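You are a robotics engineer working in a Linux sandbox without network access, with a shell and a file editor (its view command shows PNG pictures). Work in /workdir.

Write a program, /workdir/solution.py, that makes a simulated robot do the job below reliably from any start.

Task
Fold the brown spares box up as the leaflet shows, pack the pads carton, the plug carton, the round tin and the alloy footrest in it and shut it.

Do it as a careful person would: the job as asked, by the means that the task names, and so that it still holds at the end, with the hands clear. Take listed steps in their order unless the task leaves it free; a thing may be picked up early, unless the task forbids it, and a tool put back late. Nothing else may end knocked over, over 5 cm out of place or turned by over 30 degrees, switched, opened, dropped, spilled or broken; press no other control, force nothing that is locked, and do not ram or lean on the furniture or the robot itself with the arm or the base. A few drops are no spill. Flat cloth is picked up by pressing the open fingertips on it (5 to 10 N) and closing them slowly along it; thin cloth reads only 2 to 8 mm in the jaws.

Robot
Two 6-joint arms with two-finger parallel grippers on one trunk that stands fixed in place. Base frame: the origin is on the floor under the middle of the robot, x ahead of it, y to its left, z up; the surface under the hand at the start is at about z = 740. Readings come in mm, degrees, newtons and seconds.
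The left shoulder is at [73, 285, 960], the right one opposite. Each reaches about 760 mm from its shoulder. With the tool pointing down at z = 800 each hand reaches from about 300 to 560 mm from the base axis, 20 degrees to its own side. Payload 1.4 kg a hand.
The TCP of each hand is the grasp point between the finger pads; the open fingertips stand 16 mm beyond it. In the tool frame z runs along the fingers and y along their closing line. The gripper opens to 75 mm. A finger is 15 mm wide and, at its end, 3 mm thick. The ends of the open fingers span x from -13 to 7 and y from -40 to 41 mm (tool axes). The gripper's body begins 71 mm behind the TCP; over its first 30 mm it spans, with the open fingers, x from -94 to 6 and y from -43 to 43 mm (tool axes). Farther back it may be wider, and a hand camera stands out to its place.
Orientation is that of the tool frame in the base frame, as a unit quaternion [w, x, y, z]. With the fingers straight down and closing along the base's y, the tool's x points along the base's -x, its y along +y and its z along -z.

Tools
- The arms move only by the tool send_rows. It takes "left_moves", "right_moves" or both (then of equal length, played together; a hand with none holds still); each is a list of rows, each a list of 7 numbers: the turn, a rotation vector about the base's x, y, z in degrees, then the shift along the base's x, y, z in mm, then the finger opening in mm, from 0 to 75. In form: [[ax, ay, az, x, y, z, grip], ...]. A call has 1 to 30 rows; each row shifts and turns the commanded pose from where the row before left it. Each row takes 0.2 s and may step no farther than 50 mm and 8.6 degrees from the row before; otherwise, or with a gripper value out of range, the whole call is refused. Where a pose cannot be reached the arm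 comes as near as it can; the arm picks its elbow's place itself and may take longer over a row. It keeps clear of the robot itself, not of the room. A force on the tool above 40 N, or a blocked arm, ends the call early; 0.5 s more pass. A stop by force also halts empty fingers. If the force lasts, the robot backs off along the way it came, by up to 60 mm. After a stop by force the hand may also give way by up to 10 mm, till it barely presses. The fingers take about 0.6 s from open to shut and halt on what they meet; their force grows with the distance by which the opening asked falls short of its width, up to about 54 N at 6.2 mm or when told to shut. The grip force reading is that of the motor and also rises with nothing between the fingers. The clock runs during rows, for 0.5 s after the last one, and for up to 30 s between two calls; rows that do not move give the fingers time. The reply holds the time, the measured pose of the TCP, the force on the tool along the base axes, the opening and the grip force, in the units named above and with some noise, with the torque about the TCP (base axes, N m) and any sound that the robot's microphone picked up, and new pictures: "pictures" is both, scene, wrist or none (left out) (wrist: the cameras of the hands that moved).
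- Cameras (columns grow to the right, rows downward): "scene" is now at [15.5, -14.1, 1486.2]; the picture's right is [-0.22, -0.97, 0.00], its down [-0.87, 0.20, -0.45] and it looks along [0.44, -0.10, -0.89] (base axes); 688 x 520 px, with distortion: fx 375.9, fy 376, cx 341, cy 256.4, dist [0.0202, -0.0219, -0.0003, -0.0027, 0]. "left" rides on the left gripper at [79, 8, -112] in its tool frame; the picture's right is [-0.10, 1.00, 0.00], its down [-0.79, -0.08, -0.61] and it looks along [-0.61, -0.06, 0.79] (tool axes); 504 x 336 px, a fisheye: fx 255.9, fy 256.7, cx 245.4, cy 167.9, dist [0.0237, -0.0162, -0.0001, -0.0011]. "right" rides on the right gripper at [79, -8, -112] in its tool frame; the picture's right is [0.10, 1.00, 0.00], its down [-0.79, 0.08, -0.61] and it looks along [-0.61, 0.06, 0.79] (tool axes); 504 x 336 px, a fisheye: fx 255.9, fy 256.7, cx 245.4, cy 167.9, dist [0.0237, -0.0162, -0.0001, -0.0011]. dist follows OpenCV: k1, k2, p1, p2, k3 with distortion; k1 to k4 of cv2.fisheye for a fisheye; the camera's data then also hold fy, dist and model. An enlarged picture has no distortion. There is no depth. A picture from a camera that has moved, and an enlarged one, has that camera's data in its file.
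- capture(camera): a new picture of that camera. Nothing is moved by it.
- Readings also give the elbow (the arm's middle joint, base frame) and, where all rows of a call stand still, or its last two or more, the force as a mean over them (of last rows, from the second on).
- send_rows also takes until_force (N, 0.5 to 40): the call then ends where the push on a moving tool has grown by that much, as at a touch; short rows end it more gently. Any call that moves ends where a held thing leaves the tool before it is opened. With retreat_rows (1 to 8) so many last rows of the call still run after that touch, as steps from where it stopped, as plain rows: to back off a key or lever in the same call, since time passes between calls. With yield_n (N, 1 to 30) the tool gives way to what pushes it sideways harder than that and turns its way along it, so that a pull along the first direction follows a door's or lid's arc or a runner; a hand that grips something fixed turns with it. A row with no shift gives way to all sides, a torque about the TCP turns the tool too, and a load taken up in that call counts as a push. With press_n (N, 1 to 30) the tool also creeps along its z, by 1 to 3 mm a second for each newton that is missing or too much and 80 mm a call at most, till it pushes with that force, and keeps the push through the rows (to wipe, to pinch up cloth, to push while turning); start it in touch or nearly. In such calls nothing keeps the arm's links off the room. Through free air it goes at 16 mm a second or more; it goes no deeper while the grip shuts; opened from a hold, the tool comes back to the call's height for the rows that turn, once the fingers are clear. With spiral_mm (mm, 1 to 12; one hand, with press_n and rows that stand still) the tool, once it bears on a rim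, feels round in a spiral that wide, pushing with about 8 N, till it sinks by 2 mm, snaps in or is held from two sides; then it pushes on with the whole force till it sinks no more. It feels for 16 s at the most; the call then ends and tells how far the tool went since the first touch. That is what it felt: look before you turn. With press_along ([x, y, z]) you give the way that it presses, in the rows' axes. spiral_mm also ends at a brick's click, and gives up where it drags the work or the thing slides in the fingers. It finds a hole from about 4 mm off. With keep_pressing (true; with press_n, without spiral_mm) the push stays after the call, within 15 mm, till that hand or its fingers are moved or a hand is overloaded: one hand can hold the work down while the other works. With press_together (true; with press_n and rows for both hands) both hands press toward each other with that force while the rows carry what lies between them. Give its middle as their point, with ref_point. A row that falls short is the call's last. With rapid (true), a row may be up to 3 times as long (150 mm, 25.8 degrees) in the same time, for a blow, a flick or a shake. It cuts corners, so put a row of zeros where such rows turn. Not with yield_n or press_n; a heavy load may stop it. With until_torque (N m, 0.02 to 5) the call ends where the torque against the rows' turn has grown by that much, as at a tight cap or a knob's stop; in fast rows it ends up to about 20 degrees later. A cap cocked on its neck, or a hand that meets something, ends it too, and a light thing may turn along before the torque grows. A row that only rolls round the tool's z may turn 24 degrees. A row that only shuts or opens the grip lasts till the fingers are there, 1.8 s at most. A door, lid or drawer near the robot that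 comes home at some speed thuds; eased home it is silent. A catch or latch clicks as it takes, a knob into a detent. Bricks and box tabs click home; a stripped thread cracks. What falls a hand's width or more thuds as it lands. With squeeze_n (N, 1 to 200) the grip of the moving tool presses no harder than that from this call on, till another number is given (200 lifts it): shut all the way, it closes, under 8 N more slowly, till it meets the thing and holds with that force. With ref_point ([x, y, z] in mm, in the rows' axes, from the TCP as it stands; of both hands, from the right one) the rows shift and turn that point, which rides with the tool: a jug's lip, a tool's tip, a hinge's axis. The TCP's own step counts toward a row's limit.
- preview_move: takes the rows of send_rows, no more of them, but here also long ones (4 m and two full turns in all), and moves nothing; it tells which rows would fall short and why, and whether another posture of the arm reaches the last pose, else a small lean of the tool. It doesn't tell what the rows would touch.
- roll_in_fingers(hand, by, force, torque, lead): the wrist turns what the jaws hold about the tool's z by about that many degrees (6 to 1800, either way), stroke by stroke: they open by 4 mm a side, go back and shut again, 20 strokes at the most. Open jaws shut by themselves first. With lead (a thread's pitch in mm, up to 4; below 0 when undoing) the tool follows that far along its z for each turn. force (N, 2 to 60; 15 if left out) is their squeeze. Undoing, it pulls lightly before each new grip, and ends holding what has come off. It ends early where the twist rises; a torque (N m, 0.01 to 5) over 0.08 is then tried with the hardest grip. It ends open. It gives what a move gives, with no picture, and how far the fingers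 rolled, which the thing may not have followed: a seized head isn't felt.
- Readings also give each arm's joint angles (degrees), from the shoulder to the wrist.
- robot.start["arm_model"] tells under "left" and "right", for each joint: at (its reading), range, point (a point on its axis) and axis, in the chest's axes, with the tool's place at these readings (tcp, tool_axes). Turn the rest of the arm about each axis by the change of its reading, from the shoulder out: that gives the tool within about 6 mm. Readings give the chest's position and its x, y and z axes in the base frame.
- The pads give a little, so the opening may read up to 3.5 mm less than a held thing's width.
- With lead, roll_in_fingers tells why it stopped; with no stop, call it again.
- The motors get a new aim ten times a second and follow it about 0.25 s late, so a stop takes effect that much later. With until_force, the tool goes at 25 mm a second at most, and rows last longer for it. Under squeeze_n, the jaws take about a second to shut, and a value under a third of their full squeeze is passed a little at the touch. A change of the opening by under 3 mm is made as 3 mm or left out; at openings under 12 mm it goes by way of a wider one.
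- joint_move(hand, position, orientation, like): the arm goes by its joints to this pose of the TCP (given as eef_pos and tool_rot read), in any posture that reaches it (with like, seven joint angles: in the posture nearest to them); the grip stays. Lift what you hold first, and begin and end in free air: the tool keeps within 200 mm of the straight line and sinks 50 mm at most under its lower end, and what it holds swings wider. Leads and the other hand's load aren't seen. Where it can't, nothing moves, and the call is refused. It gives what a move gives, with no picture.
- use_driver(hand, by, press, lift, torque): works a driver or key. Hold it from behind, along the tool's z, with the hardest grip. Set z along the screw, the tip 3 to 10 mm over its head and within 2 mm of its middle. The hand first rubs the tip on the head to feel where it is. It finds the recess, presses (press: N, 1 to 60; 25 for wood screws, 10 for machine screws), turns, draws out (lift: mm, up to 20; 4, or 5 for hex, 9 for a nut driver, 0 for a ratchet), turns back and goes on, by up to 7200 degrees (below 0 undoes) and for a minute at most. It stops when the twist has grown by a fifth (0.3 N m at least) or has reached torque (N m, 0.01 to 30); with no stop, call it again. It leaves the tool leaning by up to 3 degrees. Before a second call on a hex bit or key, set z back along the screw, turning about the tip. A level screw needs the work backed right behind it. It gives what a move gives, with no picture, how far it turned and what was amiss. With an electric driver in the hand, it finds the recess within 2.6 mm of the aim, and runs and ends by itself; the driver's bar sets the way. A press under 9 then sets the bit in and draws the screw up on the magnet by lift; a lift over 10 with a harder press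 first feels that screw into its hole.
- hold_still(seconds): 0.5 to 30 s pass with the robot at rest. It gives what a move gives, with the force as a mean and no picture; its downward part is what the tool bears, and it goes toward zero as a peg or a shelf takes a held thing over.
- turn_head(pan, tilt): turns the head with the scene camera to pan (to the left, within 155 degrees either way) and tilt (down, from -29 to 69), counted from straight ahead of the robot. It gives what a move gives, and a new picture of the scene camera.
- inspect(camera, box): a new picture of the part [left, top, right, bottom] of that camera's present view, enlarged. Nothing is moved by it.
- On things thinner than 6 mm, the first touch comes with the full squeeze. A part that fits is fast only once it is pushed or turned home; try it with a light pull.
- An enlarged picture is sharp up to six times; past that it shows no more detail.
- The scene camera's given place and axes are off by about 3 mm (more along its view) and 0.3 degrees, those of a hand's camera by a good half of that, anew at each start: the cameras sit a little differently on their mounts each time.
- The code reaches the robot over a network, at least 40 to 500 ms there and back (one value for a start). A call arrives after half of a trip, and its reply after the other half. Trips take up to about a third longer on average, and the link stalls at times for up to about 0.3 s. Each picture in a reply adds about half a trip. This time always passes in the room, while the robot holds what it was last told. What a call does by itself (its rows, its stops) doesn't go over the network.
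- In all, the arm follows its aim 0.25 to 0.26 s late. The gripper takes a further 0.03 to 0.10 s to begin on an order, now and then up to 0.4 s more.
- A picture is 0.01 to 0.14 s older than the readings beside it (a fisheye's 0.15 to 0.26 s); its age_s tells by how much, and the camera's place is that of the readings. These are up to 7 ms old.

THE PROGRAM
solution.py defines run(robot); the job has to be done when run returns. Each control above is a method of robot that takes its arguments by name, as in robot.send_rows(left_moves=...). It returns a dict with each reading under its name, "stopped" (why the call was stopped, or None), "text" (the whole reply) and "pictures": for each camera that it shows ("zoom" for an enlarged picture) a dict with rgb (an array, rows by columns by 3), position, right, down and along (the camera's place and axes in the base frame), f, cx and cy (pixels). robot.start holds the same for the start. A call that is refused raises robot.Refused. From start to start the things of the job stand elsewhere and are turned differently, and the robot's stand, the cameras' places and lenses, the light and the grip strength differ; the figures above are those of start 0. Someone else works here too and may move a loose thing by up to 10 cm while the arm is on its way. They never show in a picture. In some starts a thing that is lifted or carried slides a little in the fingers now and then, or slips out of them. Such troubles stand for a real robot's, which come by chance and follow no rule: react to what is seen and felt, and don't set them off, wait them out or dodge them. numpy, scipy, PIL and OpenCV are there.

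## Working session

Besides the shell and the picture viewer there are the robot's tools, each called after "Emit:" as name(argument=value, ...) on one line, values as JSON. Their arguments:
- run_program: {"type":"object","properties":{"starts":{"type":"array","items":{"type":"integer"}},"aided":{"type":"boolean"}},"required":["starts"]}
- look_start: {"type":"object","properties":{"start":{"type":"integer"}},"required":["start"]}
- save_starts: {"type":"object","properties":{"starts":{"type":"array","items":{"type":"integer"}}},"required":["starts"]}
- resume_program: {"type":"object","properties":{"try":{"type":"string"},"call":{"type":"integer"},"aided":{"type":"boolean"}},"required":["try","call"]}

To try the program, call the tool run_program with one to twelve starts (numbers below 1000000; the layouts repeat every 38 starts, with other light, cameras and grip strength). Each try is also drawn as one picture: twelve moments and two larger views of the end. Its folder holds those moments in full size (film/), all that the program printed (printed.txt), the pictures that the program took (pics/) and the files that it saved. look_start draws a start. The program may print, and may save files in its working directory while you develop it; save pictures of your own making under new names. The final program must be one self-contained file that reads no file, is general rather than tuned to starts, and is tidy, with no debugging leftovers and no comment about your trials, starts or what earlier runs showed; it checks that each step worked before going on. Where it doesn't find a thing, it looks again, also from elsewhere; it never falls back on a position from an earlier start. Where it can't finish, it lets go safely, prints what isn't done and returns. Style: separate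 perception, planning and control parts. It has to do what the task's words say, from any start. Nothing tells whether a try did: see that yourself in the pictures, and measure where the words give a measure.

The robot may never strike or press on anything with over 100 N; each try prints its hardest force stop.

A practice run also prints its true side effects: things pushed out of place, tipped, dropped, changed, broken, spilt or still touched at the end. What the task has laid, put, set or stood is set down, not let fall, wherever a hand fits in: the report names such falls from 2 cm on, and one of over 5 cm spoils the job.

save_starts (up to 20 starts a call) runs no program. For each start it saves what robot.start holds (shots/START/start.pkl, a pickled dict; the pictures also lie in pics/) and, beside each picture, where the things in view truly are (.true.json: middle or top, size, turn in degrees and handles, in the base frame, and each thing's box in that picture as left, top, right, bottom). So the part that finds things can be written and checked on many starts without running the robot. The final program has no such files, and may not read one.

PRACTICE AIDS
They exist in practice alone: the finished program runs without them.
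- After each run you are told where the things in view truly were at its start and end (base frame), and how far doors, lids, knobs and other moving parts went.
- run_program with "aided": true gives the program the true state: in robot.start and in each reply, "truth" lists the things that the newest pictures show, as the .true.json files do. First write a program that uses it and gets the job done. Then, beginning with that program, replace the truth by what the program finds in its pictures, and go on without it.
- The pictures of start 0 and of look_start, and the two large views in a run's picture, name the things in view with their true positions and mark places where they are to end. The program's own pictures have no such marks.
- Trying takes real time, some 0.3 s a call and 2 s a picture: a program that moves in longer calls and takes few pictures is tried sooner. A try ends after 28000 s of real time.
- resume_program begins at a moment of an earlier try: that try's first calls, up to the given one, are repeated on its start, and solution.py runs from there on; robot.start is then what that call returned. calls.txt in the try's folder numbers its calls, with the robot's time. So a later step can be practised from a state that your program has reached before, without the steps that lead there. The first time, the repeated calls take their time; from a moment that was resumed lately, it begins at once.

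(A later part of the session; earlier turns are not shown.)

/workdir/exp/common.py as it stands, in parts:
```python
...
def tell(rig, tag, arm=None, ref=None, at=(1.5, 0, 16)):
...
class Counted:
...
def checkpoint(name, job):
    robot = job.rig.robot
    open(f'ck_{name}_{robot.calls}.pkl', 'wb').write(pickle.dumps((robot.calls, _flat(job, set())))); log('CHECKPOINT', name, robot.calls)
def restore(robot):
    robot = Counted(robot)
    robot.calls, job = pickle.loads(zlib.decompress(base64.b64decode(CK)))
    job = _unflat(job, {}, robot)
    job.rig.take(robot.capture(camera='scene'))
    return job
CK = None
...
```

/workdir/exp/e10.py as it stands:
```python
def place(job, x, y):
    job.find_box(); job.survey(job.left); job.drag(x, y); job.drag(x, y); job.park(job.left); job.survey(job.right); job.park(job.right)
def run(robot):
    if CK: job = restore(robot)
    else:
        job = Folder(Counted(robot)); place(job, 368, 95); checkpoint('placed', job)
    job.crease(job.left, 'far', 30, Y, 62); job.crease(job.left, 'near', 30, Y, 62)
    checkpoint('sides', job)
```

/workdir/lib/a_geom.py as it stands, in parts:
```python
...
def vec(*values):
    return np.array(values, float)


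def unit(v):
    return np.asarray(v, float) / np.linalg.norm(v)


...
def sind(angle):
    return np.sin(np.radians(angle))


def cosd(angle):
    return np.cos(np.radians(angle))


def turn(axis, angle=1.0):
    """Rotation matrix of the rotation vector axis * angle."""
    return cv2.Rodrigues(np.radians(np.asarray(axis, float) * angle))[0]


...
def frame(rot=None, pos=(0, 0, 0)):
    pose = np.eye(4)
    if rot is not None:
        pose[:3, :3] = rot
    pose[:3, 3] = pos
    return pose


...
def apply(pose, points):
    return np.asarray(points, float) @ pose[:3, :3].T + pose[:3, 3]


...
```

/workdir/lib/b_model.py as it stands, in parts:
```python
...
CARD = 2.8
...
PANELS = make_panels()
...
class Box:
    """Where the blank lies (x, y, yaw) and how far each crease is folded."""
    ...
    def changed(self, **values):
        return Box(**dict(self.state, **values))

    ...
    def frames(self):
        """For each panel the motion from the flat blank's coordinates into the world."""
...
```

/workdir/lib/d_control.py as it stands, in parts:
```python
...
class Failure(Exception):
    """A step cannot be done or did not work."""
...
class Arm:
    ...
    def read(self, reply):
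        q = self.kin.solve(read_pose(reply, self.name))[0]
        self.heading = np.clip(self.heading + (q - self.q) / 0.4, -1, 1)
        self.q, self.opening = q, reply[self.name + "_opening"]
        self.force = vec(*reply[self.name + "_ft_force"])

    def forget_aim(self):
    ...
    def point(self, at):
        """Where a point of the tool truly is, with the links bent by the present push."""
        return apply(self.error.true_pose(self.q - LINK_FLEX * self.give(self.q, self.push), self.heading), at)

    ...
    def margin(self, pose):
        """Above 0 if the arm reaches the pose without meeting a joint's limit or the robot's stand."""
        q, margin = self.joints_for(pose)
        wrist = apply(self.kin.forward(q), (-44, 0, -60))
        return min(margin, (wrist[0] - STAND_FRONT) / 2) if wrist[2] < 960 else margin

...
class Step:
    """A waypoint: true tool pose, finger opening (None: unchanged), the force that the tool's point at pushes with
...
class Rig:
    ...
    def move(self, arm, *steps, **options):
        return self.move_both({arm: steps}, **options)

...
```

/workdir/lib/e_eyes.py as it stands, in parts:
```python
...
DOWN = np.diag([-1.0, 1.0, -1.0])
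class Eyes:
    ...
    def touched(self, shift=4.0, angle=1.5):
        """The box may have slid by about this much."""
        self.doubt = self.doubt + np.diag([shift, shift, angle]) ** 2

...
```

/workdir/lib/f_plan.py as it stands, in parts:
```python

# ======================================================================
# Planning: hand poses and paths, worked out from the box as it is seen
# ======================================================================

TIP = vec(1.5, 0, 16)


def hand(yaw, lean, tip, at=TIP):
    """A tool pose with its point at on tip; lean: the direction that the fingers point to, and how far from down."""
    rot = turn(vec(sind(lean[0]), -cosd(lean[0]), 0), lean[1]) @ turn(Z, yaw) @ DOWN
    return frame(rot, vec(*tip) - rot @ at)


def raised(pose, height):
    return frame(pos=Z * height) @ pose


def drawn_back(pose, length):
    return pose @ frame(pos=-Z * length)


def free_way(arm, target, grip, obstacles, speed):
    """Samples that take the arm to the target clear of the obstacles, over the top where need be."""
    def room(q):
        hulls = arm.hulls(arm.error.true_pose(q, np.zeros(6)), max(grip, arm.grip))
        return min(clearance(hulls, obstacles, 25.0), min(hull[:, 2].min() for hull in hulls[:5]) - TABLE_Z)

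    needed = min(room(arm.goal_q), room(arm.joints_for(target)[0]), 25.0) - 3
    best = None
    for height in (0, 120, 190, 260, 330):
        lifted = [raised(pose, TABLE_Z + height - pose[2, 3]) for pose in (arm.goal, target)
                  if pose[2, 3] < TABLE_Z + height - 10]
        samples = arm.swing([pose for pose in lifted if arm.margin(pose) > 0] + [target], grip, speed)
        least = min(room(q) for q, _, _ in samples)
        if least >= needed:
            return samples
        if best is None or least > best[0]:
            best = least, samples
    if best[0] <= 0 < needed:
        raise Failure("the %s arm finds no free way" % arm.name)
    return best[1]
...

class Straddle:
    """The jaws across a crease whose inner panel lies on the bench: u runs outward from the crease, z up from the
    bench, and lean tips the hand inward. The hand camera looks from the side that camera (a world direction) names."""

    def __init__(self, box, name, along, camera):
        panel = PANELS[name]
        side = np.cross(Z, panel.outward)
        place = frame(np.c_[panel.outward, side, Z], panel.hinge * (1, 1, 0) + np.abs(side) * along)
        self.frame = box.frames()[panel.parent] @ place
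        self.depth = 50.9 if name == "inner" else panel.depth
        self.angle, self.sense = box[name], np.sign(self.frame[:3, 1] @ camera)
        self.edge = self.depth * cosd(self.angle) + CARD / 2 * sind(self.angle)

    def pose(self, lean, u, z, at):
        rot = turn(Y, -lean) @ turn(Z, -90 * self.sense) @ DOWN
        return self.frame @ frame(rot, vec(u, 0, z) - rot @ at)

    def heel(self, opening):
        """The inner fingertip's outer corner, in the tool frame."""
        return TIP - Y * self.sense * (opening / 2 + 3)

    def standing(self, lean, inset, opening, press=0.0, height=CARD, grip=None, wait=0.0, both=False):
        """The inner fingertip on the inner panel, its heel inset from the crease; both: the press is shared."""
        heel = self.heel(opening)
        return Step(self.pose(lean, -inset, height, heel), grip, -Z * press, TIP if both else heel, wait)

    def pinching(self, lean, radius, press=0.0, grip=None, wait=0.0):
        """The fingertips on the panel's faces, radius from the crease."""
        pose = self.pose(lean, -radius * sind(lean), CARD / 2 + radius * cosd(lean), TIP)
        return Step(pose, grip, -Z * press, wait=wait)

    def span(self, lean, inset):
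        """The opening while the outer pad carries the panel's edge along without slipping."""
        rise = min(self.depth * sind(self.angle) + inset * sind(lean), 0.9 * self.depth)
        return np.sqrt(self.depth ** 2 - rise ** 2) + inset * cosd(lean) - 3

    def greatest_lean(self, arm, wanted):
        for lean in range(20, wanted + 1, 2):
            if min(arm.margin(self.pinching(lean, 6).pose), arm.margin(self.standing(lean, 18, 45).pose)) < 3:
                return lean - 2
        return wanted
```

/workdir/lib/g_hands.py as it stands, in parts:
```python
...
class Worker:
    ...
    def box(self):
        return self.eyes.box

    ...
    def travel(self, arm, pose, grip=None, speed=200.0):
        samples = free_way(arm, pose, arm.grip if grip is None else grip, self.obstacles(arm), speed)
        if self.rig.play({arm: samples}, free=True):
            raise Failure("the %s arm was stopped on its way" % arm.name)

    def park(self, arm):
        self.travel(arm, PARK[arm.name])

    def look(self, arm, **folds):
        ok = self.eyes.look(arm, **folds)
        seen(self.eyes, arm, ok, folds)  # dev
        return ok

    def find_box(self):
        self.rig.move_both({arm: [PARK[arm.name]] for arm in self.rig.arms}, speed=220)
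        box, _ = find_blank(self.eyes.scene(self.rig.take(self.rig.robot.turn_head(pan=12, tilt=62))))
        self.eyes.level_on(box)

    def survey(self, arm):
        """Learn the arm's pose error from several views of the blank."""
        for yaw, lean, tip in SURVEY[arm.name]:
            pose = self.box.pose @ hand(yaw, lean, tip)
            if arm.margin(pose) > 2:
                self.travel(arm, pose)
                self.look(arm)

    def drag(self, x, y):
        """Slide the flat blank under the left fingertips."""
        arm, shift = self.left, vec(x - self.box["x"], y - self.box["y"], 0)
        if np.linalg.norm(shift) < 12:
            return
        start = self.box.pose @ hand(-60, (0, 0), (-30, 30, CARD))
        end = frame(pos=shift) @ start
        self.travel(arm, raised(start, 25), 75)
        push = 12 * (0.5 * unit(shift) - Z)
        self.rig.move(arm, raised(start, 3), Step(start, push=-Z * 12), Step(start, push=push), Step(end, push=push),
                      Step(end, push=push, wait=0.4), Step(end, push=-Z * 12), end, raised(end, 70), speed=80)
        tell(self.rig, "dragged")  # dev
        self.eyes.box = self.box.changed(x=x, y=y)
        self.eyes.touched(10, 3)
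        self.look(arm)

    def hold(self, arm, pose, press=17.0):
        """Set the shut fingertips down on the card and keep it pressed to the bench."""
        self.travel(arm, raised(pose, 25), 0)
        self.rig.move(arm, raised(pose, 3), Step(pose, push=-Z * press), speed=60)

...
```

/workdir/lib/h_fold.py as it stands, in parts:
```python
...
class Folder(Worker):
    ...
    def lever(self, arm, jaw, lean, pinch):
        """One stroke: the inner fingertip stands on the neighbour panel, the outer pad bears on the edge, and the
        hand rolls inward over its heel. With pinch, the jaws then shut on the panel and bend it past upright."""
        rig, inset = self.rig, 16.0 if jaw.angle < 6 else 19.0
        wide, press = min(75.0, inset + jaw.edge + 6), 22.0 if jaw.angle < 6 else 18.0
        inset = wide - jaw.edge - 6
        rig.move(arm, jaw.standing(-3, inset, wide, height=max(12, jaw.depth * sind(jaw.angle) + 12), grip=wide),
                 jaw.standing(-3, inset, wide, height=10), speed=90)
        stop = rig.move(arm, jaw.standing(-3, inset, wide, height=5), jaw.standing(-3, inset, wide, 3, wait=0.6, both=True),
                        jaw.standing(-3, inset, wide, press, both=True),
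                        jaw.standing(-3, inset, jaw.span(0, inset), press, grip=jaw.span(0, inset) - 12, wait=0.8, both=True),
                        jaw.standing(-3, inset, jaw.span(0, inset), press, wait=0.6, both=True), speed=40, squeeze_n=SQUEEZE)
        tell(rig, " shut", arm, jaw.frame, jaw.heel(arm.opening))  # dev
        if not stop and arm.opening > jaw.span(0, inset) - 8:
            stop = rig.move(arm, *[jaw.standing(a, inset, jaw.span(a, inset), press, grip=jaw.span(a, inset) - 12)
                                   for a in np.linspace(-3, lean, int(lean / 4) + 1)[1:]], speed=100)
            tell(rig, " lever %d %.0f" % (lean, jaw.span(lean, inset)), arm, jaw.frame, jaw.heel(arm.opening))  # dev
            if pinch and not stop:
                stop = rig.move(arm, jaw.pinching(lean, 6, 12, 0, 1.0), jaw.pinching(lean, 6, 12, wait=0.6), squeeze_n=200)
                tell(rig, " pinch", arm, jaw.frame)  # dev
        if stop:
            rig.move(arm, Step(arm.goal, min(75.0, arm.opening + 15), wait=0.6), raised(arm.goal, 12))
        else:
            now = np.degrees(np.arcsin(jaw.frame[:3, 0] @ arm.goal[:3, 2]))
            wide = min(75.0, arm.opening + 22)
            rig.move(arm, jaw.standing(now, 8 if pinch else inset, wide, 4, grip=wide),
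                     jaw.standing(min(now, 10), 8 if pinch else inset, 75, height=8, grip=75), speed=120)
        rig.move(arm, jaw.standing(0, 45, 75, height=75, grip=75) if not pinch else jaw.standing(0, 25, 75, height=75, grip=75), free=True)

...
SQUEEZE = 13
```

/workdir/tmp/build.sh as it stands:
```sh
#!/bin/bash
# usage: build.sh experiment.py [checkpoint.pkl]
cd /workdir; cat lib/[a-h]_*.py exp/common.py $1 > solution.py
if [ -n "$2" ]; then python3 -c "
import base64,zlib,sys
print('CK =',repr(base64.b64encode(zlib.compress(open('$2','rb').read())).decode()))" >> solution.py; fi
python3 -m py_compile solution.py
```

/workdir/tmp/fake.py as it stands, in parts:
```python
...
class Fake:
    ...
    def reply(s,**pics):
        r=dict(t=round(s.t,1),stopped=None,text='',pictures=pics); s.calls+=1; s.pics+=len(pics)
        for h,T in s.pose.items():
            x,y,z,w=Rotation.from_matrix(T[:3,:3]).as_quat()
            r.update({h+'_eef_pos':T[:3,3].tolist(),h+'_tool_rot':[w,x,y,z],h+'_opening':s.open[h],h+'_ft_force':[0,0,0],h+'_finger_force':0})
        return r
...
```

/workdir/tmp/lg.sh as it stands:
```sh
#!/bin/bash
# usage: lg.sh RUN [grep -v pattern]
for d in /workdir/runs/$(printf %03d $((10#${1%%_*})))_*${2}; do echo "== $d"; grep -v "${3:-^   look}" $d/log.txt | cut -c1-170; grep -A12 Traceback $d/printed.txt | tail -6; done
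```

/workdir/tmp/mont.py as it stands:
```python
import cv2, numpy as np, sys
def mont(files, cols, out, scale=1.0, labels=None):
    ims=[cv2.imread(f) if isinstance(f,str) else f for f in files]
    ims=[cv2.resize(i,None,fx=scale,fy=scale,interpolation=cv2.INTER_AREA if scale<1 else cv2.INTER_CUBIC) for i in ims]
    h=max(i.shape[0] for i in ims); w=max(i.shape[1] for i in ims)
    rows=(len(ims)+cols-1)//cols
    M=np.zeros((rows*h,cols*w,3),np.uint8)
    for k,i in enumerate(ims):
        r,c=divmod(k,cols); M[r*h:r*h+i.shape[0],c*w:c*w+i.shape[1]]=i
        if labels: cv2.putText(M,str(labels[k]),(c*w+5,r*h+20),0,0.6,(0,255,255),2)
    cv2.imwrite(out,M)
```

```bash
cd /workdir && tmp/lg.sh 31 "" "^XX" | cut -c1-160
```

```text
== /workdir/runs/031_start31
   look l True n 191 sup 0.98 miss [ 6. -0. -0. -1. -3.  3.] box 435 84 -2.9 
   look l True n 171 sup 0.98 miss [-3.  4.  0.  0. -0.  0.] box 435 84 -2.9 
   look l True n 139 sup 1.00 miss [-3.  1.  1.  0.  0.  0.] box 435 84 -2.9 
   look l True n 142 sup 1.00 miss [ 0.  1.  2. -0. -0.  0.] box 435 84 -2.9 
[32.4] dragged | (378 75 741 -5 0)  
   look l True n 140 sup 1.00 miss [-15.  11.  -1.  -0.  -0.   2.] box 381 83 -4.8 
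[39.8] dragged | (372 79 741 -5 0)  
   look l True n 135 sup 1.00 miss [-7.  8. -0. -0. -0. -0.] box 375 88 -4.4 
   look r True n 288 sup 1.00 miss [ 5.  5. -7.  0.  2. -1.] box 375 87 -4.4 
   look r True n 196 sup 1.00 miss [ 2. -1. -0.  0.  0.  0.] box 374 88 -4.4 
   look r True n 298 sup 1.00 miss [-1.  1. -1. -0. -0. -0.] box 374 87 -4.3 
CHECKPOINT placed 25
   look l True n 143 sup 1.00 miss [-2. -1. -1.  0.  0. -0.] box 375 88 -4.2 
[69.9] shut l g 63.2 gF 10 tip [-16  1 -0] off [-1 1 -3] rot [ 0 -0 -0] F [ 6 -2 21] lag 77/9 | (374 79 741 -5 0)  
[72.3] lever 30 63 l g 50.8 gF 0 tip [-13  2 -2] off [-2 2 -8] rot [ 0 -1 0] F [-0 0 19] lag 94/16 | far=13  
[76.8] far | (361 83 742 -5 0)  
   look l True n 128 sup 0.93 miss [ 8.  1.  2. -0. -1.  1.] box 366 90 -5.3 far 22(13)
[84.1] shut l g 62.3 gF 14 tip [-17 -1  2] off [ 1 -1 -1] rot [-0 -0 -0] F [ 7 -3 17] lag 63/7 | (363 82 741 -5 0)  
[87.7] lever 50 49 l g 47.5 gF 10 tip [-13 -1 -2] off [ 5 -1 -6] rot [-1 -2 -1] F [ 5 0 14] lag 104/19 | (356 83 741 -6 0) far=63  
[89.6] pinch l g 2.3 gF 60 tip [ 9 -3 32] off [0 0 0] rot [0 0 0] F [-0 -0 0] lag 0/0 | (409 72 741 -3 0) far=139 far_back=-4 far_front=-4 STOP row 6 (left hand
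[94.5] far | (377 77 741 -4 0) far=72 far_back=0 far_front=0  
   look l True n 131 sup 0.89 miss [-12.   7.   2.  -1.  -0.  -1.] box 377 84 -4.6 far 69(72)
   look l True n 145 sup 1.00 miss [-2. -0.  0.  0. -0. -0.] box 379 84 -4.4 
[104.1] shut l g 69.5 gF 0 tip [-10 -5  3] off [0 0 0] rot [0 0 0] F [-2 2 4] lag 0/0 | (374 77 741 -4 0) STOP row 12 (left hand): F 40 N 
[107.6] near | (376 77 742 -4 0)  
   look l True n 146 sup 1.00 miss [ 0. -1.  1.  0.  0. -1.] box 379 86 -4.0 near 2(0)
[115.0] shut l g 61.7 gF 16 tip [-7 -6 2] off [ 7 -6 -1] rot [3 1 0] F [-5 -1 25] lag 32/4 | (372 78 741 -4 0)  
[117.5] lever 30 63 l g 52.7 gF 0 tip [-2 -5 3] off [ 9 -5 -2] rot [ 2 3 -1] F [ 2 -2 19] lag 47/5 | (374 77 741 -4 0) near=14  
[122.0] near | (382 77 742 -4 0)  
   look l True n 148 sup 0.99 miss [-6.  1. -1.  0. -1. -0.] box 384 85 -3.6 near 12(14)
[129.4] shut l g 59.8 gF 14 tip [-7 -5 2] off [ 7 -5 -1] rot [2 1 0] F [-5 -2 23] lag 27/3 | (379 77 741 -4 0)  
[132.3] lever 38 59 l g 48.4 gF 14 tip [-2 -5 3] off [11 -5 -3] rot [ 2 3 -1] F [-3 0 16] lag 48/6 | (382 77 741 -4 0) near=54  
[136.8] near | (394 77 741 -3 0) near=23  
   look l True n 124 sup 0.93 miss [-7. -2. -3.  0.  0. -0.] box 392 86 -3.1 near 40(23)
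[143.8] shut l g 54.5 gF 13 tip [-11 -3  2] off [ 7 -3 -1] rot [2 1 0] F [-6 -1 21] lag 29/4 | (391 77 741 -3 0)  
[146.7] lever 38 39 l g 45.0 gF 8 tip [-7 -3 3] off [15 -3 2] rot [ 1 4 -0] F [-4 1 16] lag 56/7 | (394 77 741 -3 0) near=68  
[148.3] pinch l g 12.2 gF 2 tip [ 8 -5 13] off [0 0 0] rot [0 0 0] F [ 1 -1 2] lag 0/0 | (381 80 741 -3 0) near=120 far=71 STOP row 4 (left hand): F 40 N 
[153.4] near | (400 80 741 -2 0) near=65  
   look l True n 119 sup 0.89 miss [-7.  0.  1. -0.  0. -1.] box 400 88 -1.7 near 65(65)
CHECKPOINT sides 66
== /workdir/runs/031_start7
   look l True n 193 sup 0.98 miss [ 7. -7. -4. -1.  0.  4.] box 441 140 -4.4 
   look l True n 171 sup 1.00 miss [-1.  4. -1.  0.  0.  0.] box 441 140 -4.4 
   look l True n 137 sup 1.00 miss [-3. -1.  0.  1.  0.  1.] box 441 140 -4.4 
   look l True n 130 sup 1.00 miss [ 3.  2.  0. -0.  0. -0.] box 441 140 -4.4 
[32.1] dragged | (375 106 741 -7 0)  
   look l True n 138 sup 1.00 miss [-13.  -9.  -1.  -0.  -0.   3.] box 380 102 -7.3 
[39.3] dragged | (364 99 741 -8 0)  
   look l True n 133 sup 1.00 miss [-2. -1. -0. -0. -0.  0.] box 369 96 -7.5 
   look r True n 277 sup 0.93 miss [ 10. -14. -10.  -2.   4.  -4.] box 369 96 -7.5 
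   look r True n 201 sup 1.00 miss [-2. -1. -2. -0.  1.  0.] box 369 96 -7.6 
   look r True n 289 sup 0.99 miss [ 5. -0. -2.  0.  0. -0.] box 368 96 -7.5 
CHECKPOINT placed 25
   look l True n 140 sup 1.00 miss [-3. -1. -1. -0.  0. -0.] box 370 97 -7.4 
[70.1] shut l g 59.1 gF 11 tip [-11 -1 -1] off [ 2 -1 -4] rot [-0 -0 -0] F [ 4 -2 20] lag 78/10 | (366 99 741 -8 0)  
[72.5] lever 30 63 l g 52.6 gF 0 tip [-9 -1 -3] off [ 2 -1 -8] rot [-1 -2 0] F [ 2 -2 16] lag 98/17 | far=7  
[77.2] far | (352 103 741 -9 0)  
   look l True n 145 sup 1.00 miss [15. -6. -5.  0.  1.  1.] box 357 100 -8.3 far 2(7)
[84.7] shut l g 60.6 gF 13 tip [-12 -3 -1] off [ 1 -2 -4] rot [-0 -0 -0] F [ 5 -2 19] lag 74/9 | (354 103 741 -9 0)  
[87.2] lever 30 63 l g 52.8 gF 3 tip [-9 -2 -3] off [ 2 -2 -8] rot [-1 -1 -0] F [ 1 -1 17] lag 95/16 | (352 103 741 -9 0) far=43  
[91.7] far | (338 108 741 -9 0) far=17  
   look l True n 148 sup 1.00 miss [16. -6. -4.  0.  1.  1.] box 343 105 -9.1 far 12(17)
[98.9] shut l g 59.0 gF 8 tip [-13 -3 -0] off [ 0 -3 -3] rot [-1 -0 -0] F [ 5 -2 16] lag 57/7 |   
[102.4] lever 48 56 l g 44.5 gF 7 tip [-13 -3 -1] off [-0 -2 -8] rot [-2 -1 -1] F [ 4 -0 14] lag 91/17 | (332 110 741 -10 0) far=72  
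[107.3] far | (323 113 741 -10 0) far=34  
   look l True n 139 sup 1.00 miss [15. -5. -1. -0.  0.  1.] box 329 110 -9.8 far 34(34)
[114.4] shut l g 49.1 gF 4 tip [-16 -3  0] off [-3 -2 -2] rot [-0 0 0] F [ 1 -2 16] lag 51/6 | (325 113 741 -10 0) far=44  
[118.2] far | (322 114 741 -10 0) far=34  
   look l True n 128 sup 0.96 miss [ 7.  0. -0.  0.  1.  0.] box 324 110 -10.1 far 24(34)
[125.2] shut l g 52.9 gF 5 tip [-15 -2  0] off [-2 -2 -2] rot [-0 0 0] F [ 4 -1 16] lag 51/6 | (324 113 741 -10 0) far=43  
[128.8] far | (320 114 741 -10 0) far=34  
   look l True n 135 sup 0.98 miss [ 1. -2. -1.  0.  1. -0.] box 324 109 -10.1 far 27(34)
[136.0] shut l g 53.7 gF 3 tip [-17 -2  0] off [-3 -2 -2] rot [-1 0 0] F [ 4 -3 16] lag 51/6 | (323 114 741 -10 0) far=42  
[139.7] far | (319 115 741 -10 0) far=34  
   look l True n 129 sup 0.92 miss [ 5. -3. -1.  0.  1.  0.] box 321 111 -10.2 far 23(34)
[146.9] shut l g 53.0 gF 6 tip [-15 -2  1] off [-2 -2 -2] rot [-0 0 0] F [ 3 -2 18] lag 50/6 | (322 115 741 -10 0) far=43  
[150.7] far | (320 115 741 -10 0) far=34  
   look l True n 131 sup 0.96 miss [-0. -2. -2.  0.  1.  0.] box 323 110 -10.4 far 24(34)
[157.8] shut l g 53.4 gF 4 tip [-16 -1  1] off [-2 -1 -2] rot [-1 0 0] F [ 3 -2 16] lag 50/6 | (323 115 741 -10 0) far=42  
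[161.5] far | (319 116 741 -10 0) far=34  
   look l True n 130 sup 0.96 miss [ 2. -3. -2.  0.  1.  0.] box 321 112 -10.5 far 24(34)
[168.6] shut l g 53.4 gF 3 tip [-16 -2  0] off [-3 -2 -2] rot [-1 0 0] F [ 2 -1 16] lag 49/6 | (321 115 741 -10 0) far=43  
[172.5] far | (319 116 741 -11 0) far=34  
   look l True n 131 sup 0.93 miss [ 1. -1. -1.  0.  1.  0.] box 321 112 -10.5 far 23(34)
  File "solution.py", line 1220, in run
    job.crease(job.left, 'far', 30, Y, 62); job.crease(job.left, 'near', 30, Y, 62)
    ~~~~~~~~~~^^^^^^^^^^^^^^^^^^^^^^^^^^^^
  File "solution.py", line 1128, in crease
    raise Failure("the %s panel does not stay up" % name)
<run_path>.Failure: the far panel does not stay up
```

```bash
cd /workdir && cat tmp/dev.py; cat > tmp/t1.py <<'E'
from viz import *
print(L.kin.limits)
for bx,by in ((368,95),(385,95),(368,130),(368,0),(385,-60)):
    b=Box(bx,by,0)
    out=[]
    for name,arm,cam,alongs in (('near',L,Y,(-40,0,30)),('near',R,-Y,(-40,0)),('far',L,Y,(0,40)),('far',R,-Y,(-40,)),('near_wing',L,Y,(215,255)),('far_wing',L,Y,(215,255)),('flap',L,-X,(0,)),('inner',R,-X,(0,))):
        for al in alongs:
            j=Straddle(b,name,al,cam); m=arm.margin(j.standing(-3,16,75,height=10).pose)
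            out.append('%s %s%d: m%.0f l%d'%(name,arm.name[0],al,m,j.greatest_lean(arm,70)))
    print((bx,by),'; '.join(out))
E
cd tmp && python3 t1.py
```

```text
import sys,glob,json,pickle,os
sys.path.insert(0,'/workdir/tmp')
from mont import mont
for f in sorted(glob.glob('/workdir/lib/[a-f]_*.py')): exec(compile(open(f).read(),f,'exec'))
def loadview(base):
    c=json.load(open(base+'.json')); c['rgb']=cv2.imread(base+'.png')[...,::-1].copy(); return View(c)
def startof(s): return pickle.load(open(f'/workdir/shots/{s%38}/start.pkl','rb'))
def truthof(s):
    T={}
    for c in ('scene','left','right'):
        for t in json.load(open(f'/workdir/shots/{s%38}/pics/000_{c}.true.json'))['things']: T[t['name']]=t
    return T
def draw(view,box,cam=None,fit=None,k=1.0,col=(0,255,0)):
    im=cv2.resize(view.rgb[...,::-1].copy(),None,fx=k,fy=k,interpolation=cv2.INTER_CUBIC)
    fr=box.frames()
    for n,p in PANELS.items():
        o=p.outline; pts=np.concatenate([np.linspace(a,b,8) for a,b in zip(o,np.roll(o,-1,0))])
        uv=(view.project(apply(fr[n],np.c_[pts,np.full(len(pts),CARD)]),cam)+0.5)*k-0.5
        cv2.polylines(im,[np.round(np.clip(uv,-5e3,5e3)*8).astype(np.int32)],True,col,1,cv2.LINE_AA,3)
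    if fit is not None and fit.count:
        for p,g in zip(fit.pixels,fit.good): cv2.circle(im,tuple(int(x) for x in (p+0.5)*k),1,(255,255,0) if g else (0,0,255),-1)
    return im
[[-148.  173.]
 [ -88.  118.]
 [   2.  175.]
 [ -88.   88.]
 [   2.  178.]
 [-118.  118.]]
(368, 95) near l-40: m8 l42; near l0: m8 l44; near l30: m8 l46; near r-40: m8 l26; near r0: m8 l18; far l0: m14 l70; far l40: m24 l70; far r-40: m-30 l70; near_wing l215: m10 l52; near_wing l255: m10 l52; far_wing l215: m33 l58; far_wing l255: m27 l58; flap l0: m51 l70; inner r0: m48 l28
(385, 95) near l-40: m17 l38; near l0: m17 l42; near l30: m17 l44; near r-40: m16 l24; near r0: m16 l18; far l0: m7 l70; far l40: m16 l70; far r-40: m-36 l70; near_wing l215: m19 l48; near_wing l255: m19 l48; far_wing l215: m33 l60; far_wing l255: m27 l60; flap l0: m48 l70; inner r0: m46 l26
(368, 130) near l-40: m8 l44; near l0: m8 l46; near l30: m8 l48; near r-40: m8 l18; near r0: m8 l18; far l0: m22 l70; far l40: m30 l68; far r-40: m-42 l18; near_wing l215: m10 l52; near_wing l255: m10 l52; far_wing l215: m28 l58; far_wing l255: m23 l58; flap l0: m48 l70; inner r0: m45 l22
(368, 0) near l-40: m8 l30; near l0: m8 l36; near l30: m8 l38; near r-40: m8 l40; near r0: m8 l36; far l0: m-12 l70; far l40: m0 l70; far r-40: m0 l70; near_wing l215: m10 l50; near_wing l255: m10 l50; far_wing l215: m36 l64; far_wing l255: m38 l60; flap l0: m54 l70; inner r0: m54 l46
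(385, -60) near l-40: m16 l18; near l0: m16 l22; near l30: m16 l28; near r-40: m17 l42; near r0: m17 l38; far l0: m-38 l70; far l40: m-25 l70; far r-40: m8 l70; near_wing l215: m19 l44; near_wing l255: m19 l46; far_wing l215: m22 l70; far_wing l255: m29 l66; flap l0: m53 l58; inner r0: m53 l54
```

```bash
cd /workdir && python3 - <<'E'
s=open('lib/f_plan.py').read()
s=s[:s.index('class Straddle:')]+'''class Straddle:
    """The jaws across a crease whose inner panel lies on the bench: u runs outward from the crease, z up from the
    bench, and lean tips the hand inward. The hand camera is on the side that camera (a world direction) names, and
    tilt tips the hand to that side."""

    def __init__(self, box, name, along, camera, tilt=0.0):
        panel = PANELS[name]
        side = np.cross(Z, panel.outward)
        place = frame(np.c_[panel.outward, side, Z], panel.hinge * (1, 1, 0) + np.abs(side) * along)
        self.frame = box.frames()[panel.parent] @ place
        self.depth = 50.9 if name == "inner" else panel.depth
        self.sense = np.sign(self.frame[:3, 1] @ camera)
        self.rot = turn(Z, -90 * self.sense) @ DOWN @ turn(Y, -tilt)
        self.tip = TIP + X * 4.5 * (tilt > 0)

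    def pose(self, lean, u, z, at):
        rot = turn(Y, -lean) @ self.rot
        return self.frame @ frame(rot, vec(u, 0, z) - rot @ at)

    def heel(self, opening):
        """The inner fingertip's outer corner, in the tool frame."""
        return self.tip - Y * self.sense * (opening / 2 + 3)

    def standing(self, lean, inset, opening, press=0.0, height=CARD, grip=None, wait=0.0, both=False):
        """The inner fingertip on the inner panel, its heel inset from the crease; both: the press is shared."""
        heel = self.heel(opening)
        return Step(self.pose(lean, -inset, height, heel), grip, -Z * press, self.tip if both else heel, wait)

    def span(self, lean, inset, start):
        """The opening while the outer pad carries the panel's edge along from the angle start."""
        rise = min(self.depth * sind(start) + inset * sind(lean), 0.9 * self.depth)
        return np.sqrt(self.depth ** 2 - rise ** 2) + inset * cosd(lean) - 3

    def greatest_lean(self, arm, wanted):
        for lean in range(20, wanted + 1, 2):
            if min(arm.margin(self.standing(lean, *place).pose) for place in ((18, 45), (6, 3))) < 3:
                return lean - 2
        return wanted
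'''
open('lib/f_plan.py','w').write(s)
s=open('lib/d_control.py').read()
s=s.replace('''        self.force = vec(*reply[self.name + "_ft_force"])
''','''        self.force, self.squeeze = vec(*reply[self.name + "_ft_force"]), reply[self.name + "_finger_force"]
''')
open('lib/d_control.py','w').write(s)
open('lib/h_fold.py','w').write('''

# ======================================================================
# The job: folding
# ======================================================================

class Folder(Worker):
    """Folds the blank up."""

    def lever(self, arm, jaw, start, lean, pinch):
        """One stroke: the inner fingertip stands on the neighbour panel, the outer pad bears on the panel's edge, and
        the hand rolls inward over its heel. With pinch, the jaws then shut on the panel and bend it past upright.
        Returns how far it got: 0 the edge slipped off, 1 it was carried, 2 the panel was pinched."""
        rig, wide = self.rig, min(75.0, jaw.depth + 26)
        inset, press, span = wide - jaw.depth - 6, 20.0, jaw.span(0, wide - jaw.depth - 6, start)
        rig.move(arm, jaw.standing(-3, inset, wide, height=60, grip=wide), jaw.standing(-3, inset, wide, height=10), speed=110)
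        stop = rig.move(arm, jaw.standing(-3, inset, wide, height=5), jaw.standing(-3, inset, wide, 3, wait=0.6, both=True),
                        jaw.standing(-3, inset, wide, press, wait=1.4, both=True),
                        jaw.standing(-3, inset, span, press, grip=span - 15, wait=0.8, both=True),
                        jaw.standing(-3, inset, span, press, wait=0.6, both=True), speed=40, squeeze_n=13)
        tell(rig, " shut", arm, jaw.frame, jaw.heel(arm.opening))  # dev
        result = 0
        if not stop:
            spans = [(a, jaw.span(a, inset, start)) for a in np.linspace(-3, lean, int(lean / 4) + 1)[1:]]
            stop = rig.move(arm, *[jaw.standing(a, inset, span, press, grip=span - 15) for a, span in spans], speed=100)
            result = int(not stop and arm.squeeze > 3)
            tell(rig, " lever %d %.0f" % spans[-1], arm, jaw.frame, jaw.heel(arm.opening))  # dev
        if pinch and result:
            path = zip(np.linspace(inset, 7, 9), np.linspace(arm.opening - 5, 0, 9), np.linspace(press, 10, 9))
            stop = rig.move(arm, *[jaw.standing(lean, u, max(g, 3), force, grip=g) for u, g, force in path],
                            jaw.standing(lean, 7, 3, 10, wait=0.8), squeeze_n=45)
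            inset, result = 7, 1 + (arm.opening < 15)
            tell(rig, " pinch", arm, jaw.frame, jaw.heel(arm.opening))  # dev
        lean, free = np.degrees(np.arcsin(jaw.frame[:3, 0] @ arm.goal[:3, 2])), min(75.0, arm.opening + 7)
        rig.move(arm, jaw.standing(lean, inset, free, height=5, grip=free), jaw.standing(lean, inset, free, height=12),
                 jaw.standing(0, inset + 2, max(free, 50) if result == 2 else wide, height=16, grip=max(free, 50) if result == 2 else wide),
                 jaw.standing(0, 30, 75, height=75, grip=75), speed=130, free=True, squeeze_n=200)
        return result

    def crease(self, arm, name, along, camera, tilt=0.0, lean=56):
        """Lever a flat panel up, stroke by stroke, and bend it past upright so that it stays up."""
        self.travel(arm, Straddle(self.box, name, along, camera, tilt).standing(0, 30, 75, height=75).pose, 75)
        self.look(arm)
        start = 0.0
        for stroke in range(8):
            jaw = Straddle(self.box, name, along, camera, tilt)
            result = self.lever(arm, jaw, start, jaw.greatest_lean(arm, lean if stroke else 30), stroke > 0)
            tell(self.rig, name)  # dev
            start = max(start, 25.0 if result and stroke else 10.0)
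            self.eyes.touched(6, 2)
            self.look(arm, **{name: (40, 90) if result == 2 else (0, start + 14)})
            if result == 2:
                return
        raise Failure("the %s panel does not stay up" % name)
''')
open('exp/e10.py','w').write('''def place(job, x, y):
    job.find_box(); job.survey(job.left); job.drag(x, y); job.drag(x, y); job.park(job.left); job.survey(job.right); job.park(job.right)
def run(robot):
    if CK: job = restore(robot)
    else:
        job = Folder(Counted(robot)); place(job, 368, 95); checkpoint('placed', job)
    job.crease(job.left, 'far', 30, Y); job.crease(job.left, 'near', 30, Y, 20)
    checkpoint('sides', job)
''')
E
tmp/build.sh exp/e10.py runs/031_start7/ck_placed_25.pkl && sed -i "s/h+'_finger_force':0/h+'_finger_force':5/" tmp/fake.py && python3 tmp/fake.py 7 2>&1 | tail -5; tail -25 /tmp/dry/log.txt | cut -c1-60
```

```text
dry run ended: t 70 calls 22 pics 2
[11.4] shut l g 61.0 gF 5 tip [-57  5 -55] off [-44  6 -57] 
[13.8] lever 30 63 l g 58.226921440608265 gF 5 tip [-86 17 -
[17.8] far |   
[24.4] shut l g 60.1963301343458 gF 5 tip [-58  6 -55] off [
[28.2] lever 56 54 l g 48.86375866444565 gF 5 tip [-88 26 -7
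[31.8] pinch l g 0.0 gF 5 tip [-38 11 -38] off [-32 11 -42] 
[36.2] far |   
[45.8] shut l g 61.0 gF 5 tip [ 25 -24 -21] off [ 39 -24 -24
[48.2] lever 30 63 l g 58.226921440608265 gF 5 tip [-10 -11 
[52.0] near |   
[58.6] shut l g 60.1963301343458 gF 5 tip [ 25 -24 -21] off 
[62.0] lever 50 56 l g 50.67412805427659 gF 5 tip [-30 -5 -4
[65.6] pinch l g 0.0 gF 5 tip [-15 -3 -24] off [ -9 -3 -27] 
[69.6] near |   
CHECKPOINT sides 46
```

Emit:
resume_program(try="031_start7", call=25, aided=true)

```text
start 7: the program crashed; ended at 197 s after 66 calls; force stops 1, the hardest at 40 N; side effects: none; picture: runs/032_start7/film.png
truly, at the start (base frame, mm): brown spares box middle [436.0, 144.0, 741.0], turned -5.0 degrees; pads carton middle [523.0, -240.0, 750.0], turned 156.0 degrees; brown spares box inside top [436.0, 146.0, 743.0], turned -5.0 degrees; plug carton middle [558.0, -116.0, 750.0], turned 81.0 degrees; round tin middle [422.0, -156.0, 750.0], turned -177.0 degrees; alloy footrest middle [232.0, -233.0, 750.0], turned -169.0 degrees; brown spares box left side middle [318.0, 154.0, 741.0], turned to 0.0 degrees (shut 90.0, open 0.0); brown spares box left front ear middle [309.0, 42.0, 741.0], turned to -0.0 degrees (shut 90.0, open 0.0); brown spares box front wall middle [427.0, 31.0, 741.0], turned to -0.0 degrees (shut 90.0, open 0.0); brown spares box wall top middle [425.0, 2.0, 741.0], turned to -0.0 degrees (shut 90.0, open 0.0); brown spares box inner wall middle [422.0, -28.0, 741.0], turned to -0.0 degrees (shut 90.0, open 0.0); brown spares box left back ear middle [328.0, 266.0, 741.0], turned to 0.0 degrees (shut 90.0, open 0.0); brown spares box back wall middle [445.0, 257.0, 741.0], turned to -0.0 degrees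 (shut 90.0, open 0.0); brown spares box right side middle [554.0, 135.0, 741.0], turned to 0.0 degrees (shut 90.0, open 0.0); brown spares box right front ear middle [545.0, 23.0, 741.0], turned to -0.0 degrees (shut 90.0, open 0.0); brown spares box left lid wing middle [347.0, 377.0, 741.0], turned to 0.0 degrees (shut 90.0, open 0.0)
truly, at the end (base frame, mm): brown spares box middle [362.0, 102.0, 741.0], turned -6.0 degrees; pads carton middle [523.0, -240.0, 750.0], turned 156.0 degrees; brown spares box inside top [362.0, 104.0, 743.0], turned -6.0 degrees; plug carton middle [558.0, -116.0, 750.0], turned 81.0 degrees; round tin middle [422.0, -156.0, 750.0], turned -177.0 degrees; alloy footrest middle [232.0, -233.0, 750.0], turned -169.0 degrees; brown spares box left side middle [244.0, 116.0, 742.0], turned to 0.4 degrees (shut 90.0, open 0.0); brown spares box left back ear middle [257.0, 227.0, 742.0], turned to 0.3 degrees (shut 90.0, open 0.0); brown spares box back wall middle [374.0, 215.0, 741.0], turned to 0.0 degrees (shut 90.0, open 0.0); brown spares box left front ear middle [232.0, 4.0, 742.0], turned to 0.5 degrees (shut 90.0, open 0.0); brown spares box front wall middle [349.0, -10.0, 742.0], turned to 0.0 degrees (shut 90.0, open 0.0); brown spares box right side middle [458.0, 92.0, 768.0], turned to 78.0 degrees (shut 90.0, open 0.0); brown spares box left lid wing middle [280.0, 338.0, 742.0], turned to 0.0 degrees (shut 90.0, open 0.0); brown spares box wall top middle [346.0, -40.0, 742.0], turned to 0.1 degrees (shut 90.0, open 0.0); brown spares box right back ear middle [474.0, 203.0, 767.0], turned to -6.2 degrees (shut 90.0, open 0.0); brown spares box lid middle [386.0, 322.0, 741.0], turned to -0.0 degrees (shut 90.0, open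 0.0)
truly, parts that move: brown spares box left side turns from 90 (shut) to 0 (open) degrees: 0 at the start, 0 to 0.4 on the way, 0.4 at the end; brown spares box left front ear turns from 90 (shut) to 0 (open) degrees: -0 at the start, -0 to 0.5 on the way, 0.5 at the end; brown spares box front wall turns from 90 (shut) to 0 (open) degrees: -0 at the start, -0 to 0.4 on the way, 0 at the end; brown spares box wall top turns from 90 (shut) to 0 (open) degrees: -0 at the start, -0 to 0.1 on the way, 0.1 at the end; brown spares box inner wall turns from 90 (shut) to 0 (open) degrees: -0 at the start, -0 to -0 on the way, -0 at the end; brown spares box left back ear turns from 90 (shut) to 0 (open) degrees: 0 at the start, 0 to 0.3 on the way, 0.3 at the end; brown spares box back wall turns from 90 (shut) to 0 (open) degrees: -0 at the start, -0 to 0.2 on the way, 0 at the end; brown spares box right side turns from 90 (shut) to 0 (open) degrees: 0 at the start, 0 to 145.1 on the way, 78 at the end
Traceback (most recent call last):
  File "solution.py", line 1215, in run
    job.crease(job.left, 'far', 30, Y); job.crease(job.left, 'near', 30, Y, 20)
                                        ~~~~~~~~~~^^^^^^^^^^^^^^^^^^^^^^^^^^^^^
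  File "solution.py", line 1126, in crease
    raise Failure("the %s panel does not stay up" % name)
<run_path>.Failure: the near panel does not stay up
```

```bash
cd /workdir && tmp/lg.sh 32 "" "^XX" | cut -c1-160
```

```text
== /workdir/runs/032_start7
   look l True n 149 sup 1.00 miss [-3. -1. -1. -0.  0. -0.] box 370 97 -7.4 
[70.9] shut l g 59.5 gF 8 tip [-11 -1 -0] off [ 2 -1 -3] rot [-0 -0 0] F [ 6 -3 18] lag 70/9 | (366 99 741 -8 0)  
[73.9] lever 30 63 l g 46.9 gF 0 tip [-9 -1 -2] off [-0 -1 -9] rot [-1 -1 0] F [ 3 -2 14] lag 85/15 | far=5  
[78.0] far | (361 101 741 -8 0)  
   look l True n 151 sup 1.00 miss [ 4.  2. -1. -0.  0.  0.] box 366 95 -7.7 far 7(5)
[85.4] shut l g 60.5 gF 15 tip [-12 -3 -1] off [ 1 -2 -4] rot [-1 -1 -0] F [ 2 -1 18] lag 70/9 | (363 101 741 -8 0)  
[89.8] lever 56 54 l g 37.1 gF 0 tip [-16 -2 -5] off [ -5 -2 -15] rot [-2 0 -1] F [ 5 -2 13] lag 99/19 | (359 102 741 -8 0) far=9  
[94.7] far | (352 105 741 -8 0)  
   look l True n 144 sup 1.00 miss [ 8. -3.  0. -0. -0.  0.] box 358 99 -7.9 far 11(9)
[102.2] shut l g 59.7 gF 11 tip [-12 -1 -1] off [ 1 -1 -3] rot [-0 -0 -0] F [ 7 -4 18] lag 68/8 | (355 105 741 -8 0)  
[104.8] lever 56 54 l g 49.7 gF 0 tip [-3 -2 2] off [0 0 0] rot [0 0 0] F [-3 3 1] lag 0/0 | (351 105 741 -8 0) far=15 STOP row 9 (left hand): F 40 N 
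[108.2] far | (349 106 742 -8 0) far=13  
   look l True n 147 sup 1.00 miss [ 4. -2. -1. -0.  0. -0.] box 354 101 -7.9 far 14(13)
[115.5] shut l g 54.9 gF 15 tip [-8 -1 -1] off [ 3 -1 -4] rot [-1 -0 -0] F [ 4 -2 20] lag 67/8 | (351 106 741 -8 0)  
[119.9] lever 56 54 l g 43.9 gF 8 tip [-13 -1 -1] off [-0 -1 -8] rot [-2 -1 -1] F [ 4 0 16] lag 101/20 | (342 108 741 -8 0) far=75  
[123.6] pinch l g 3.2 gF 45 tip [-0 -1 14] off [ 7 -1 11] rot [-2 -3 1] F [-4 1 16] lag 60/12 | (380 97 741 -5 0) far=145 far_back=-16 far_front=-16  
[128.1] far | (362 102 741 -6 0) far=78 far_back=-6 far_front=-6  
   look l True n 121 sup 0.89 miss [-11.   2.  -0.  -0.   0.  -1.] box 364 97 -6.6 far 76(78)
   look l True n 165 sup 0.94 miss [-2.  1. -1.  0. -0. -0.] box 366 97 -6.4 
OUT OF REACH ["row 4 (row 4: the arm would meet the robot's body; short by 3.0 mm and 0.0 degrees)"]
[137.0] shut l g 74.5 gF 0 tip [-10 -3 13] off [0 0 0] rot [0 0 0] F [-1 0 -3] lag 5/0 | far_front=0  
[139.2] near |   
   look l True n 176 sup 0.95 miss [-1. -0.  0.  0. -0. -0.] box 367 97 -6.1 near 1(0)
OUT OF REACH ["row 5 (row 5: the arm would meet the robot's body; short by 7.0 mm and 1.0 degrees)"]
[145.1] shut l g 74.5 gF 0 tip [-12 -4 15] off [0 0 0] rot [0 0 0] F [-1 1 -4] lag 5/0 |   
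[147.5] near |   
   look l True n 173 sup 0.94 miss [ 1. -0.  1.  0. -0.  0.] box 366 98 -6.2 near 1(0)
OUT OF REACH ["row 5 (row 5: the arm would meet the robot's body; short by 6.0 mm and 1.0 degrees)"]
[153.3] shut l g 74.5 gF 0 tip [-12 -3 13] off [0 0 0] rot [0 0 0] F [-1 1 -3] lag 6/0 |   
[155.5] near |   
   look l True n 172 sup 0.95 miss [-0.  0.  0.  0.  0.  0.] box 367 97 -6.2 near 1(0)
OUT OF REACH ["row 5 (row 5: the arm would meet the robot's body; short by 6.0 mm and 1.0 degrees)"]
[161.4] shut l g 74.5 gF 0 tip [-10 -5 13] off [0 0 0] rot [0 0 0] F [-1 1 -3] lag 5/0 |   
[163.7] near |   
   look l True n 172 sup 0.95 miss [ 1. -0.  1.  0. -0. -0.] box 366 98 -6.1 near 1(0)
OUT OF REACH ["row 5 (row 5: the arm would meet the robot's body; short by 6.0 mm and 1.0 degrees)"]
[169.7] shut l g 74.5 gF 0 tip [-11 -3 13] off [0 0 0] rot [0 0 0] F [-0 0 -3] lag 6/0 |   
[172.0] near |   
   look l True n 174 sup 0.95 miss [-1.  1.  0.  0.  0.  0.] box 367 97 -6.2 near 1(0)
OUT OF REACH ["row 5 (row 5: the arm would meet the robot's body; short by 6.0 mm and 1.0 degrees)"]
[177.7] shut l g 74.5 gF 0 tip [-9 -5 13] off [0 0 0] rot [0 0 0] F [-1 1 -3] lag 5/0 |   
[180.0] near |   
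   look l True n 171 sup 0.95 miss [ 0. -0.  1.  0.  0. -0.] box 367 97 -6.2 near 2(0)
OUT OF REACH ["row 5 (row 5: the arm would meet the robot's body; short by 6.0 mm and 1.0 degrees)"]
[186.0] shut l g 74.5 gF 0 tip [-10 -5 13] off [0 0 0] rot [0 0 0] F [-0 0 -2] lag 6/0 |   
[188.3] near |   
   look l True n 171 sup 0.94 miss [ 0.  0.  0.  0.  0. -0.] box 367 97 -6.1 near 1(0)
OUT OF REACH ["row 5 (row 5: the arm would meet the robot's body; short by 6.0 mm and 1.0 degrees)"]
[194.3] shut l g 74.5 gF 0 tip [-12 -1 13] off [0 0 0] rot [0 0 0] F [-0 2 -4] lag 5/0 |   
[196.5] near |   
   look l True n 171 sup 0.94 miss [-0. -0.  0.  0.  0.  0.] box 367 97 -6.1 near 1(0)
  File "solution.py", line 1215, in run
    job.crease(job.left, 'far', 30, Y); job.crease(job.left, 'near', 30, Y, 20)
                                        ~~~~~~~~~~^^^^^^^^^^^^^^^^^^^^^^^^^^^^^
  File "solution.py", line 1126, in crease
    raise Failure("the %s panel does not stay up" % name)
<run_path>.Failure: the near panel does not stay up
```

```bash
cd /workdir && python3 - <<'E'
s=open('lib/g_hands.py').read()
a=s.index('    def drag('); b=s.index('    def hold(')
s=s[:a]+'''    def drag(self, arm, x, y):
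        """Slide the box under the open fingertips."""
        shift = vec(x - self.box["x"], y - self.box["y"], 0)
        start = self.box.pose @ hand(-60 * arm.side, (0, 0), (-10, 20 * arm.side, CARD))
        self.travel(arm, raised(start, 75), 75)
        self.rig.move(arm, raised(start, 8), speed=120)
        self.rig.move(arm, raised(start, 2), Step(start, push=-Z * 11, wait=0.8), speed=50)
        first, end, left = arm.point(TIP), start, shift
        for _ in range(3):
            push = 11 * (0.5 * unit(left) - Z)
            before, end = end, frame(pos=left) @ end
            self.rig.move(arm, Step(before, push=push), Step(end, push=push), Step(end, push=push, wait=0.4), speed=80)
            left = (shift - arm.point(TIP) + first) * (1, 1, 0)
            tell(self.rig, " drag %s" % left.round(), arm)  # dev
            if left @ unit(shift) < 5:
                break
        end = frame(pos=(arm.point(TIP) - apply(end, TIP)) * (1, 1, 0)) @ end
        self.rig.move(arm, Step(end, push=-Z * 8), end, raised(end, 8), raised(end, 75), speed=120, free=True)
        tell(self.rig, "dragged")  # dev
        self.eyes.box = self.box.changed(x=x - left[0], y=y - left[1])
        self.eyes.touched(7, 3)
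        self.look(arm)

    def bring(self, arm, x, y, within=12.0):
        for _ in range(3):
            if np.hypot(x - self.box["x"], y - self.box["y"]) > within:
                self.drag(arm, x, y)

'''+s[b:]
open('lib/g_hands.py','w').write(s)
s=open('lib/f_plan.py').read()
s=s.replace('''    def standing(self, lean, inset, opening, press=0.0, height=CARD, grip=None, wait=0.0, both=False):
        """The inner fingertip on the inner panel, its heel inset from the crease; both: the press is shared."""
        heel = self.heel(opening)
        return Step(self.pose(lean, -inset, height, heel), grip, -Z * press, self.tip if both else heel, wait)
''','''    def standing(self, lean, inset, opening, press=0.0, height=CARD, grip=None, wait=0.0, both=False, inward=0.0):
        """The inner fingertip on the inner panel, its heel inset from the crease; both: the press is shared."""
        heel, push = self.heel(opening), -Z * press - self.frame[:3, 0] * inward
        return Step(self.pose(lean, -inset, height, heel), grip, push, self.tip if both else heel, wait)
''')
open('lib/f_plan.py','w').write(s)
s=open('lib/h_fold.py').read()
s=s.replace("inset, press, span = wide - jaw.depth - 6, 20.0,","inset, press, span = wide - jaw.depth - 6, PRESS,")
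s=s.replace("squeeze_n=13","squeeze_n=SQUEEZE").replace("class Folder","PRESS, SQUEEZE, INWARD = 23.0, 17, 3.0\n\n\nclass Folder")
s=s.replace("press, grip=span - 15) for","press, grip=span - 15, inward=INWARD) for")
s=s.replace("def crease(self, arm, name, along, camera, tilt=0.0, lean=56):","def crease(self, arm, name, along, camera, place, tilt=0.0, lean=54):")
s=s.replace('''            jaw = Straddle(self.box, name, along, camera, tilt)
            result =''','''            if arm.margin(Straddle(self.box, name, along, camera, tilt).standing(-3, 16, 75).pose) < 12:
                self.bring(arm, *place, 6)
            jaw = Straddle(self.box, name, along, camera, tilt)
            result =''')
s=s.replace('''        self.travel(arm, Straddle(''','''        self.bring(arm, *place, 25)
        self.travel(arm, Straddle(''')
open('lib/h_fold.py','w').write(s)
open('exp/e10.py','w').write('''def place(job, x, y):
    job.find_box(); job.survey(job.left); job.bring(job.left, x, y); job.park(job.left); job.survey(job.right); job.park(job.right)
def run(robot):
    if CK: job = restore(robot)
    else:
        job = Folder(Counted(robot)); place(job, 385, 105); checkpoint('placed', job)
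    job.crease(job.left, 'far', 35, Y, (378, 110)); job.crease(job.left, 'near', 30, Y, (392, 110), 20)
    checkpoint('sides', job)
    job.bring(job.right, 380, 85, 12)
''')
E
sed -i 's/    job.bring(job.right, 380, 85, 12)//' exp/e10.py
tmp/build.sh exp/e10.py && python3 tmp/fake.py 7 2>&1 | tail -5; tail -5 /tmp/dry/log.txt | cut -c1-60
```

```text
dry run ended: t 164 calls 62 pics 2
[153.6] shut l g 60.1963301343458 gF 5 tip [ 35 -28 -33] off
[156.6] lever 42 58 l g 52.954923216703776 gF 5 tip [-37 -8 
[160.2] pinch l g 0.0 gF 5 tip [-12 -4 -23] off [ -6 -4 -27]
[164.0] near |   
CHECKPOINT sides 62
```

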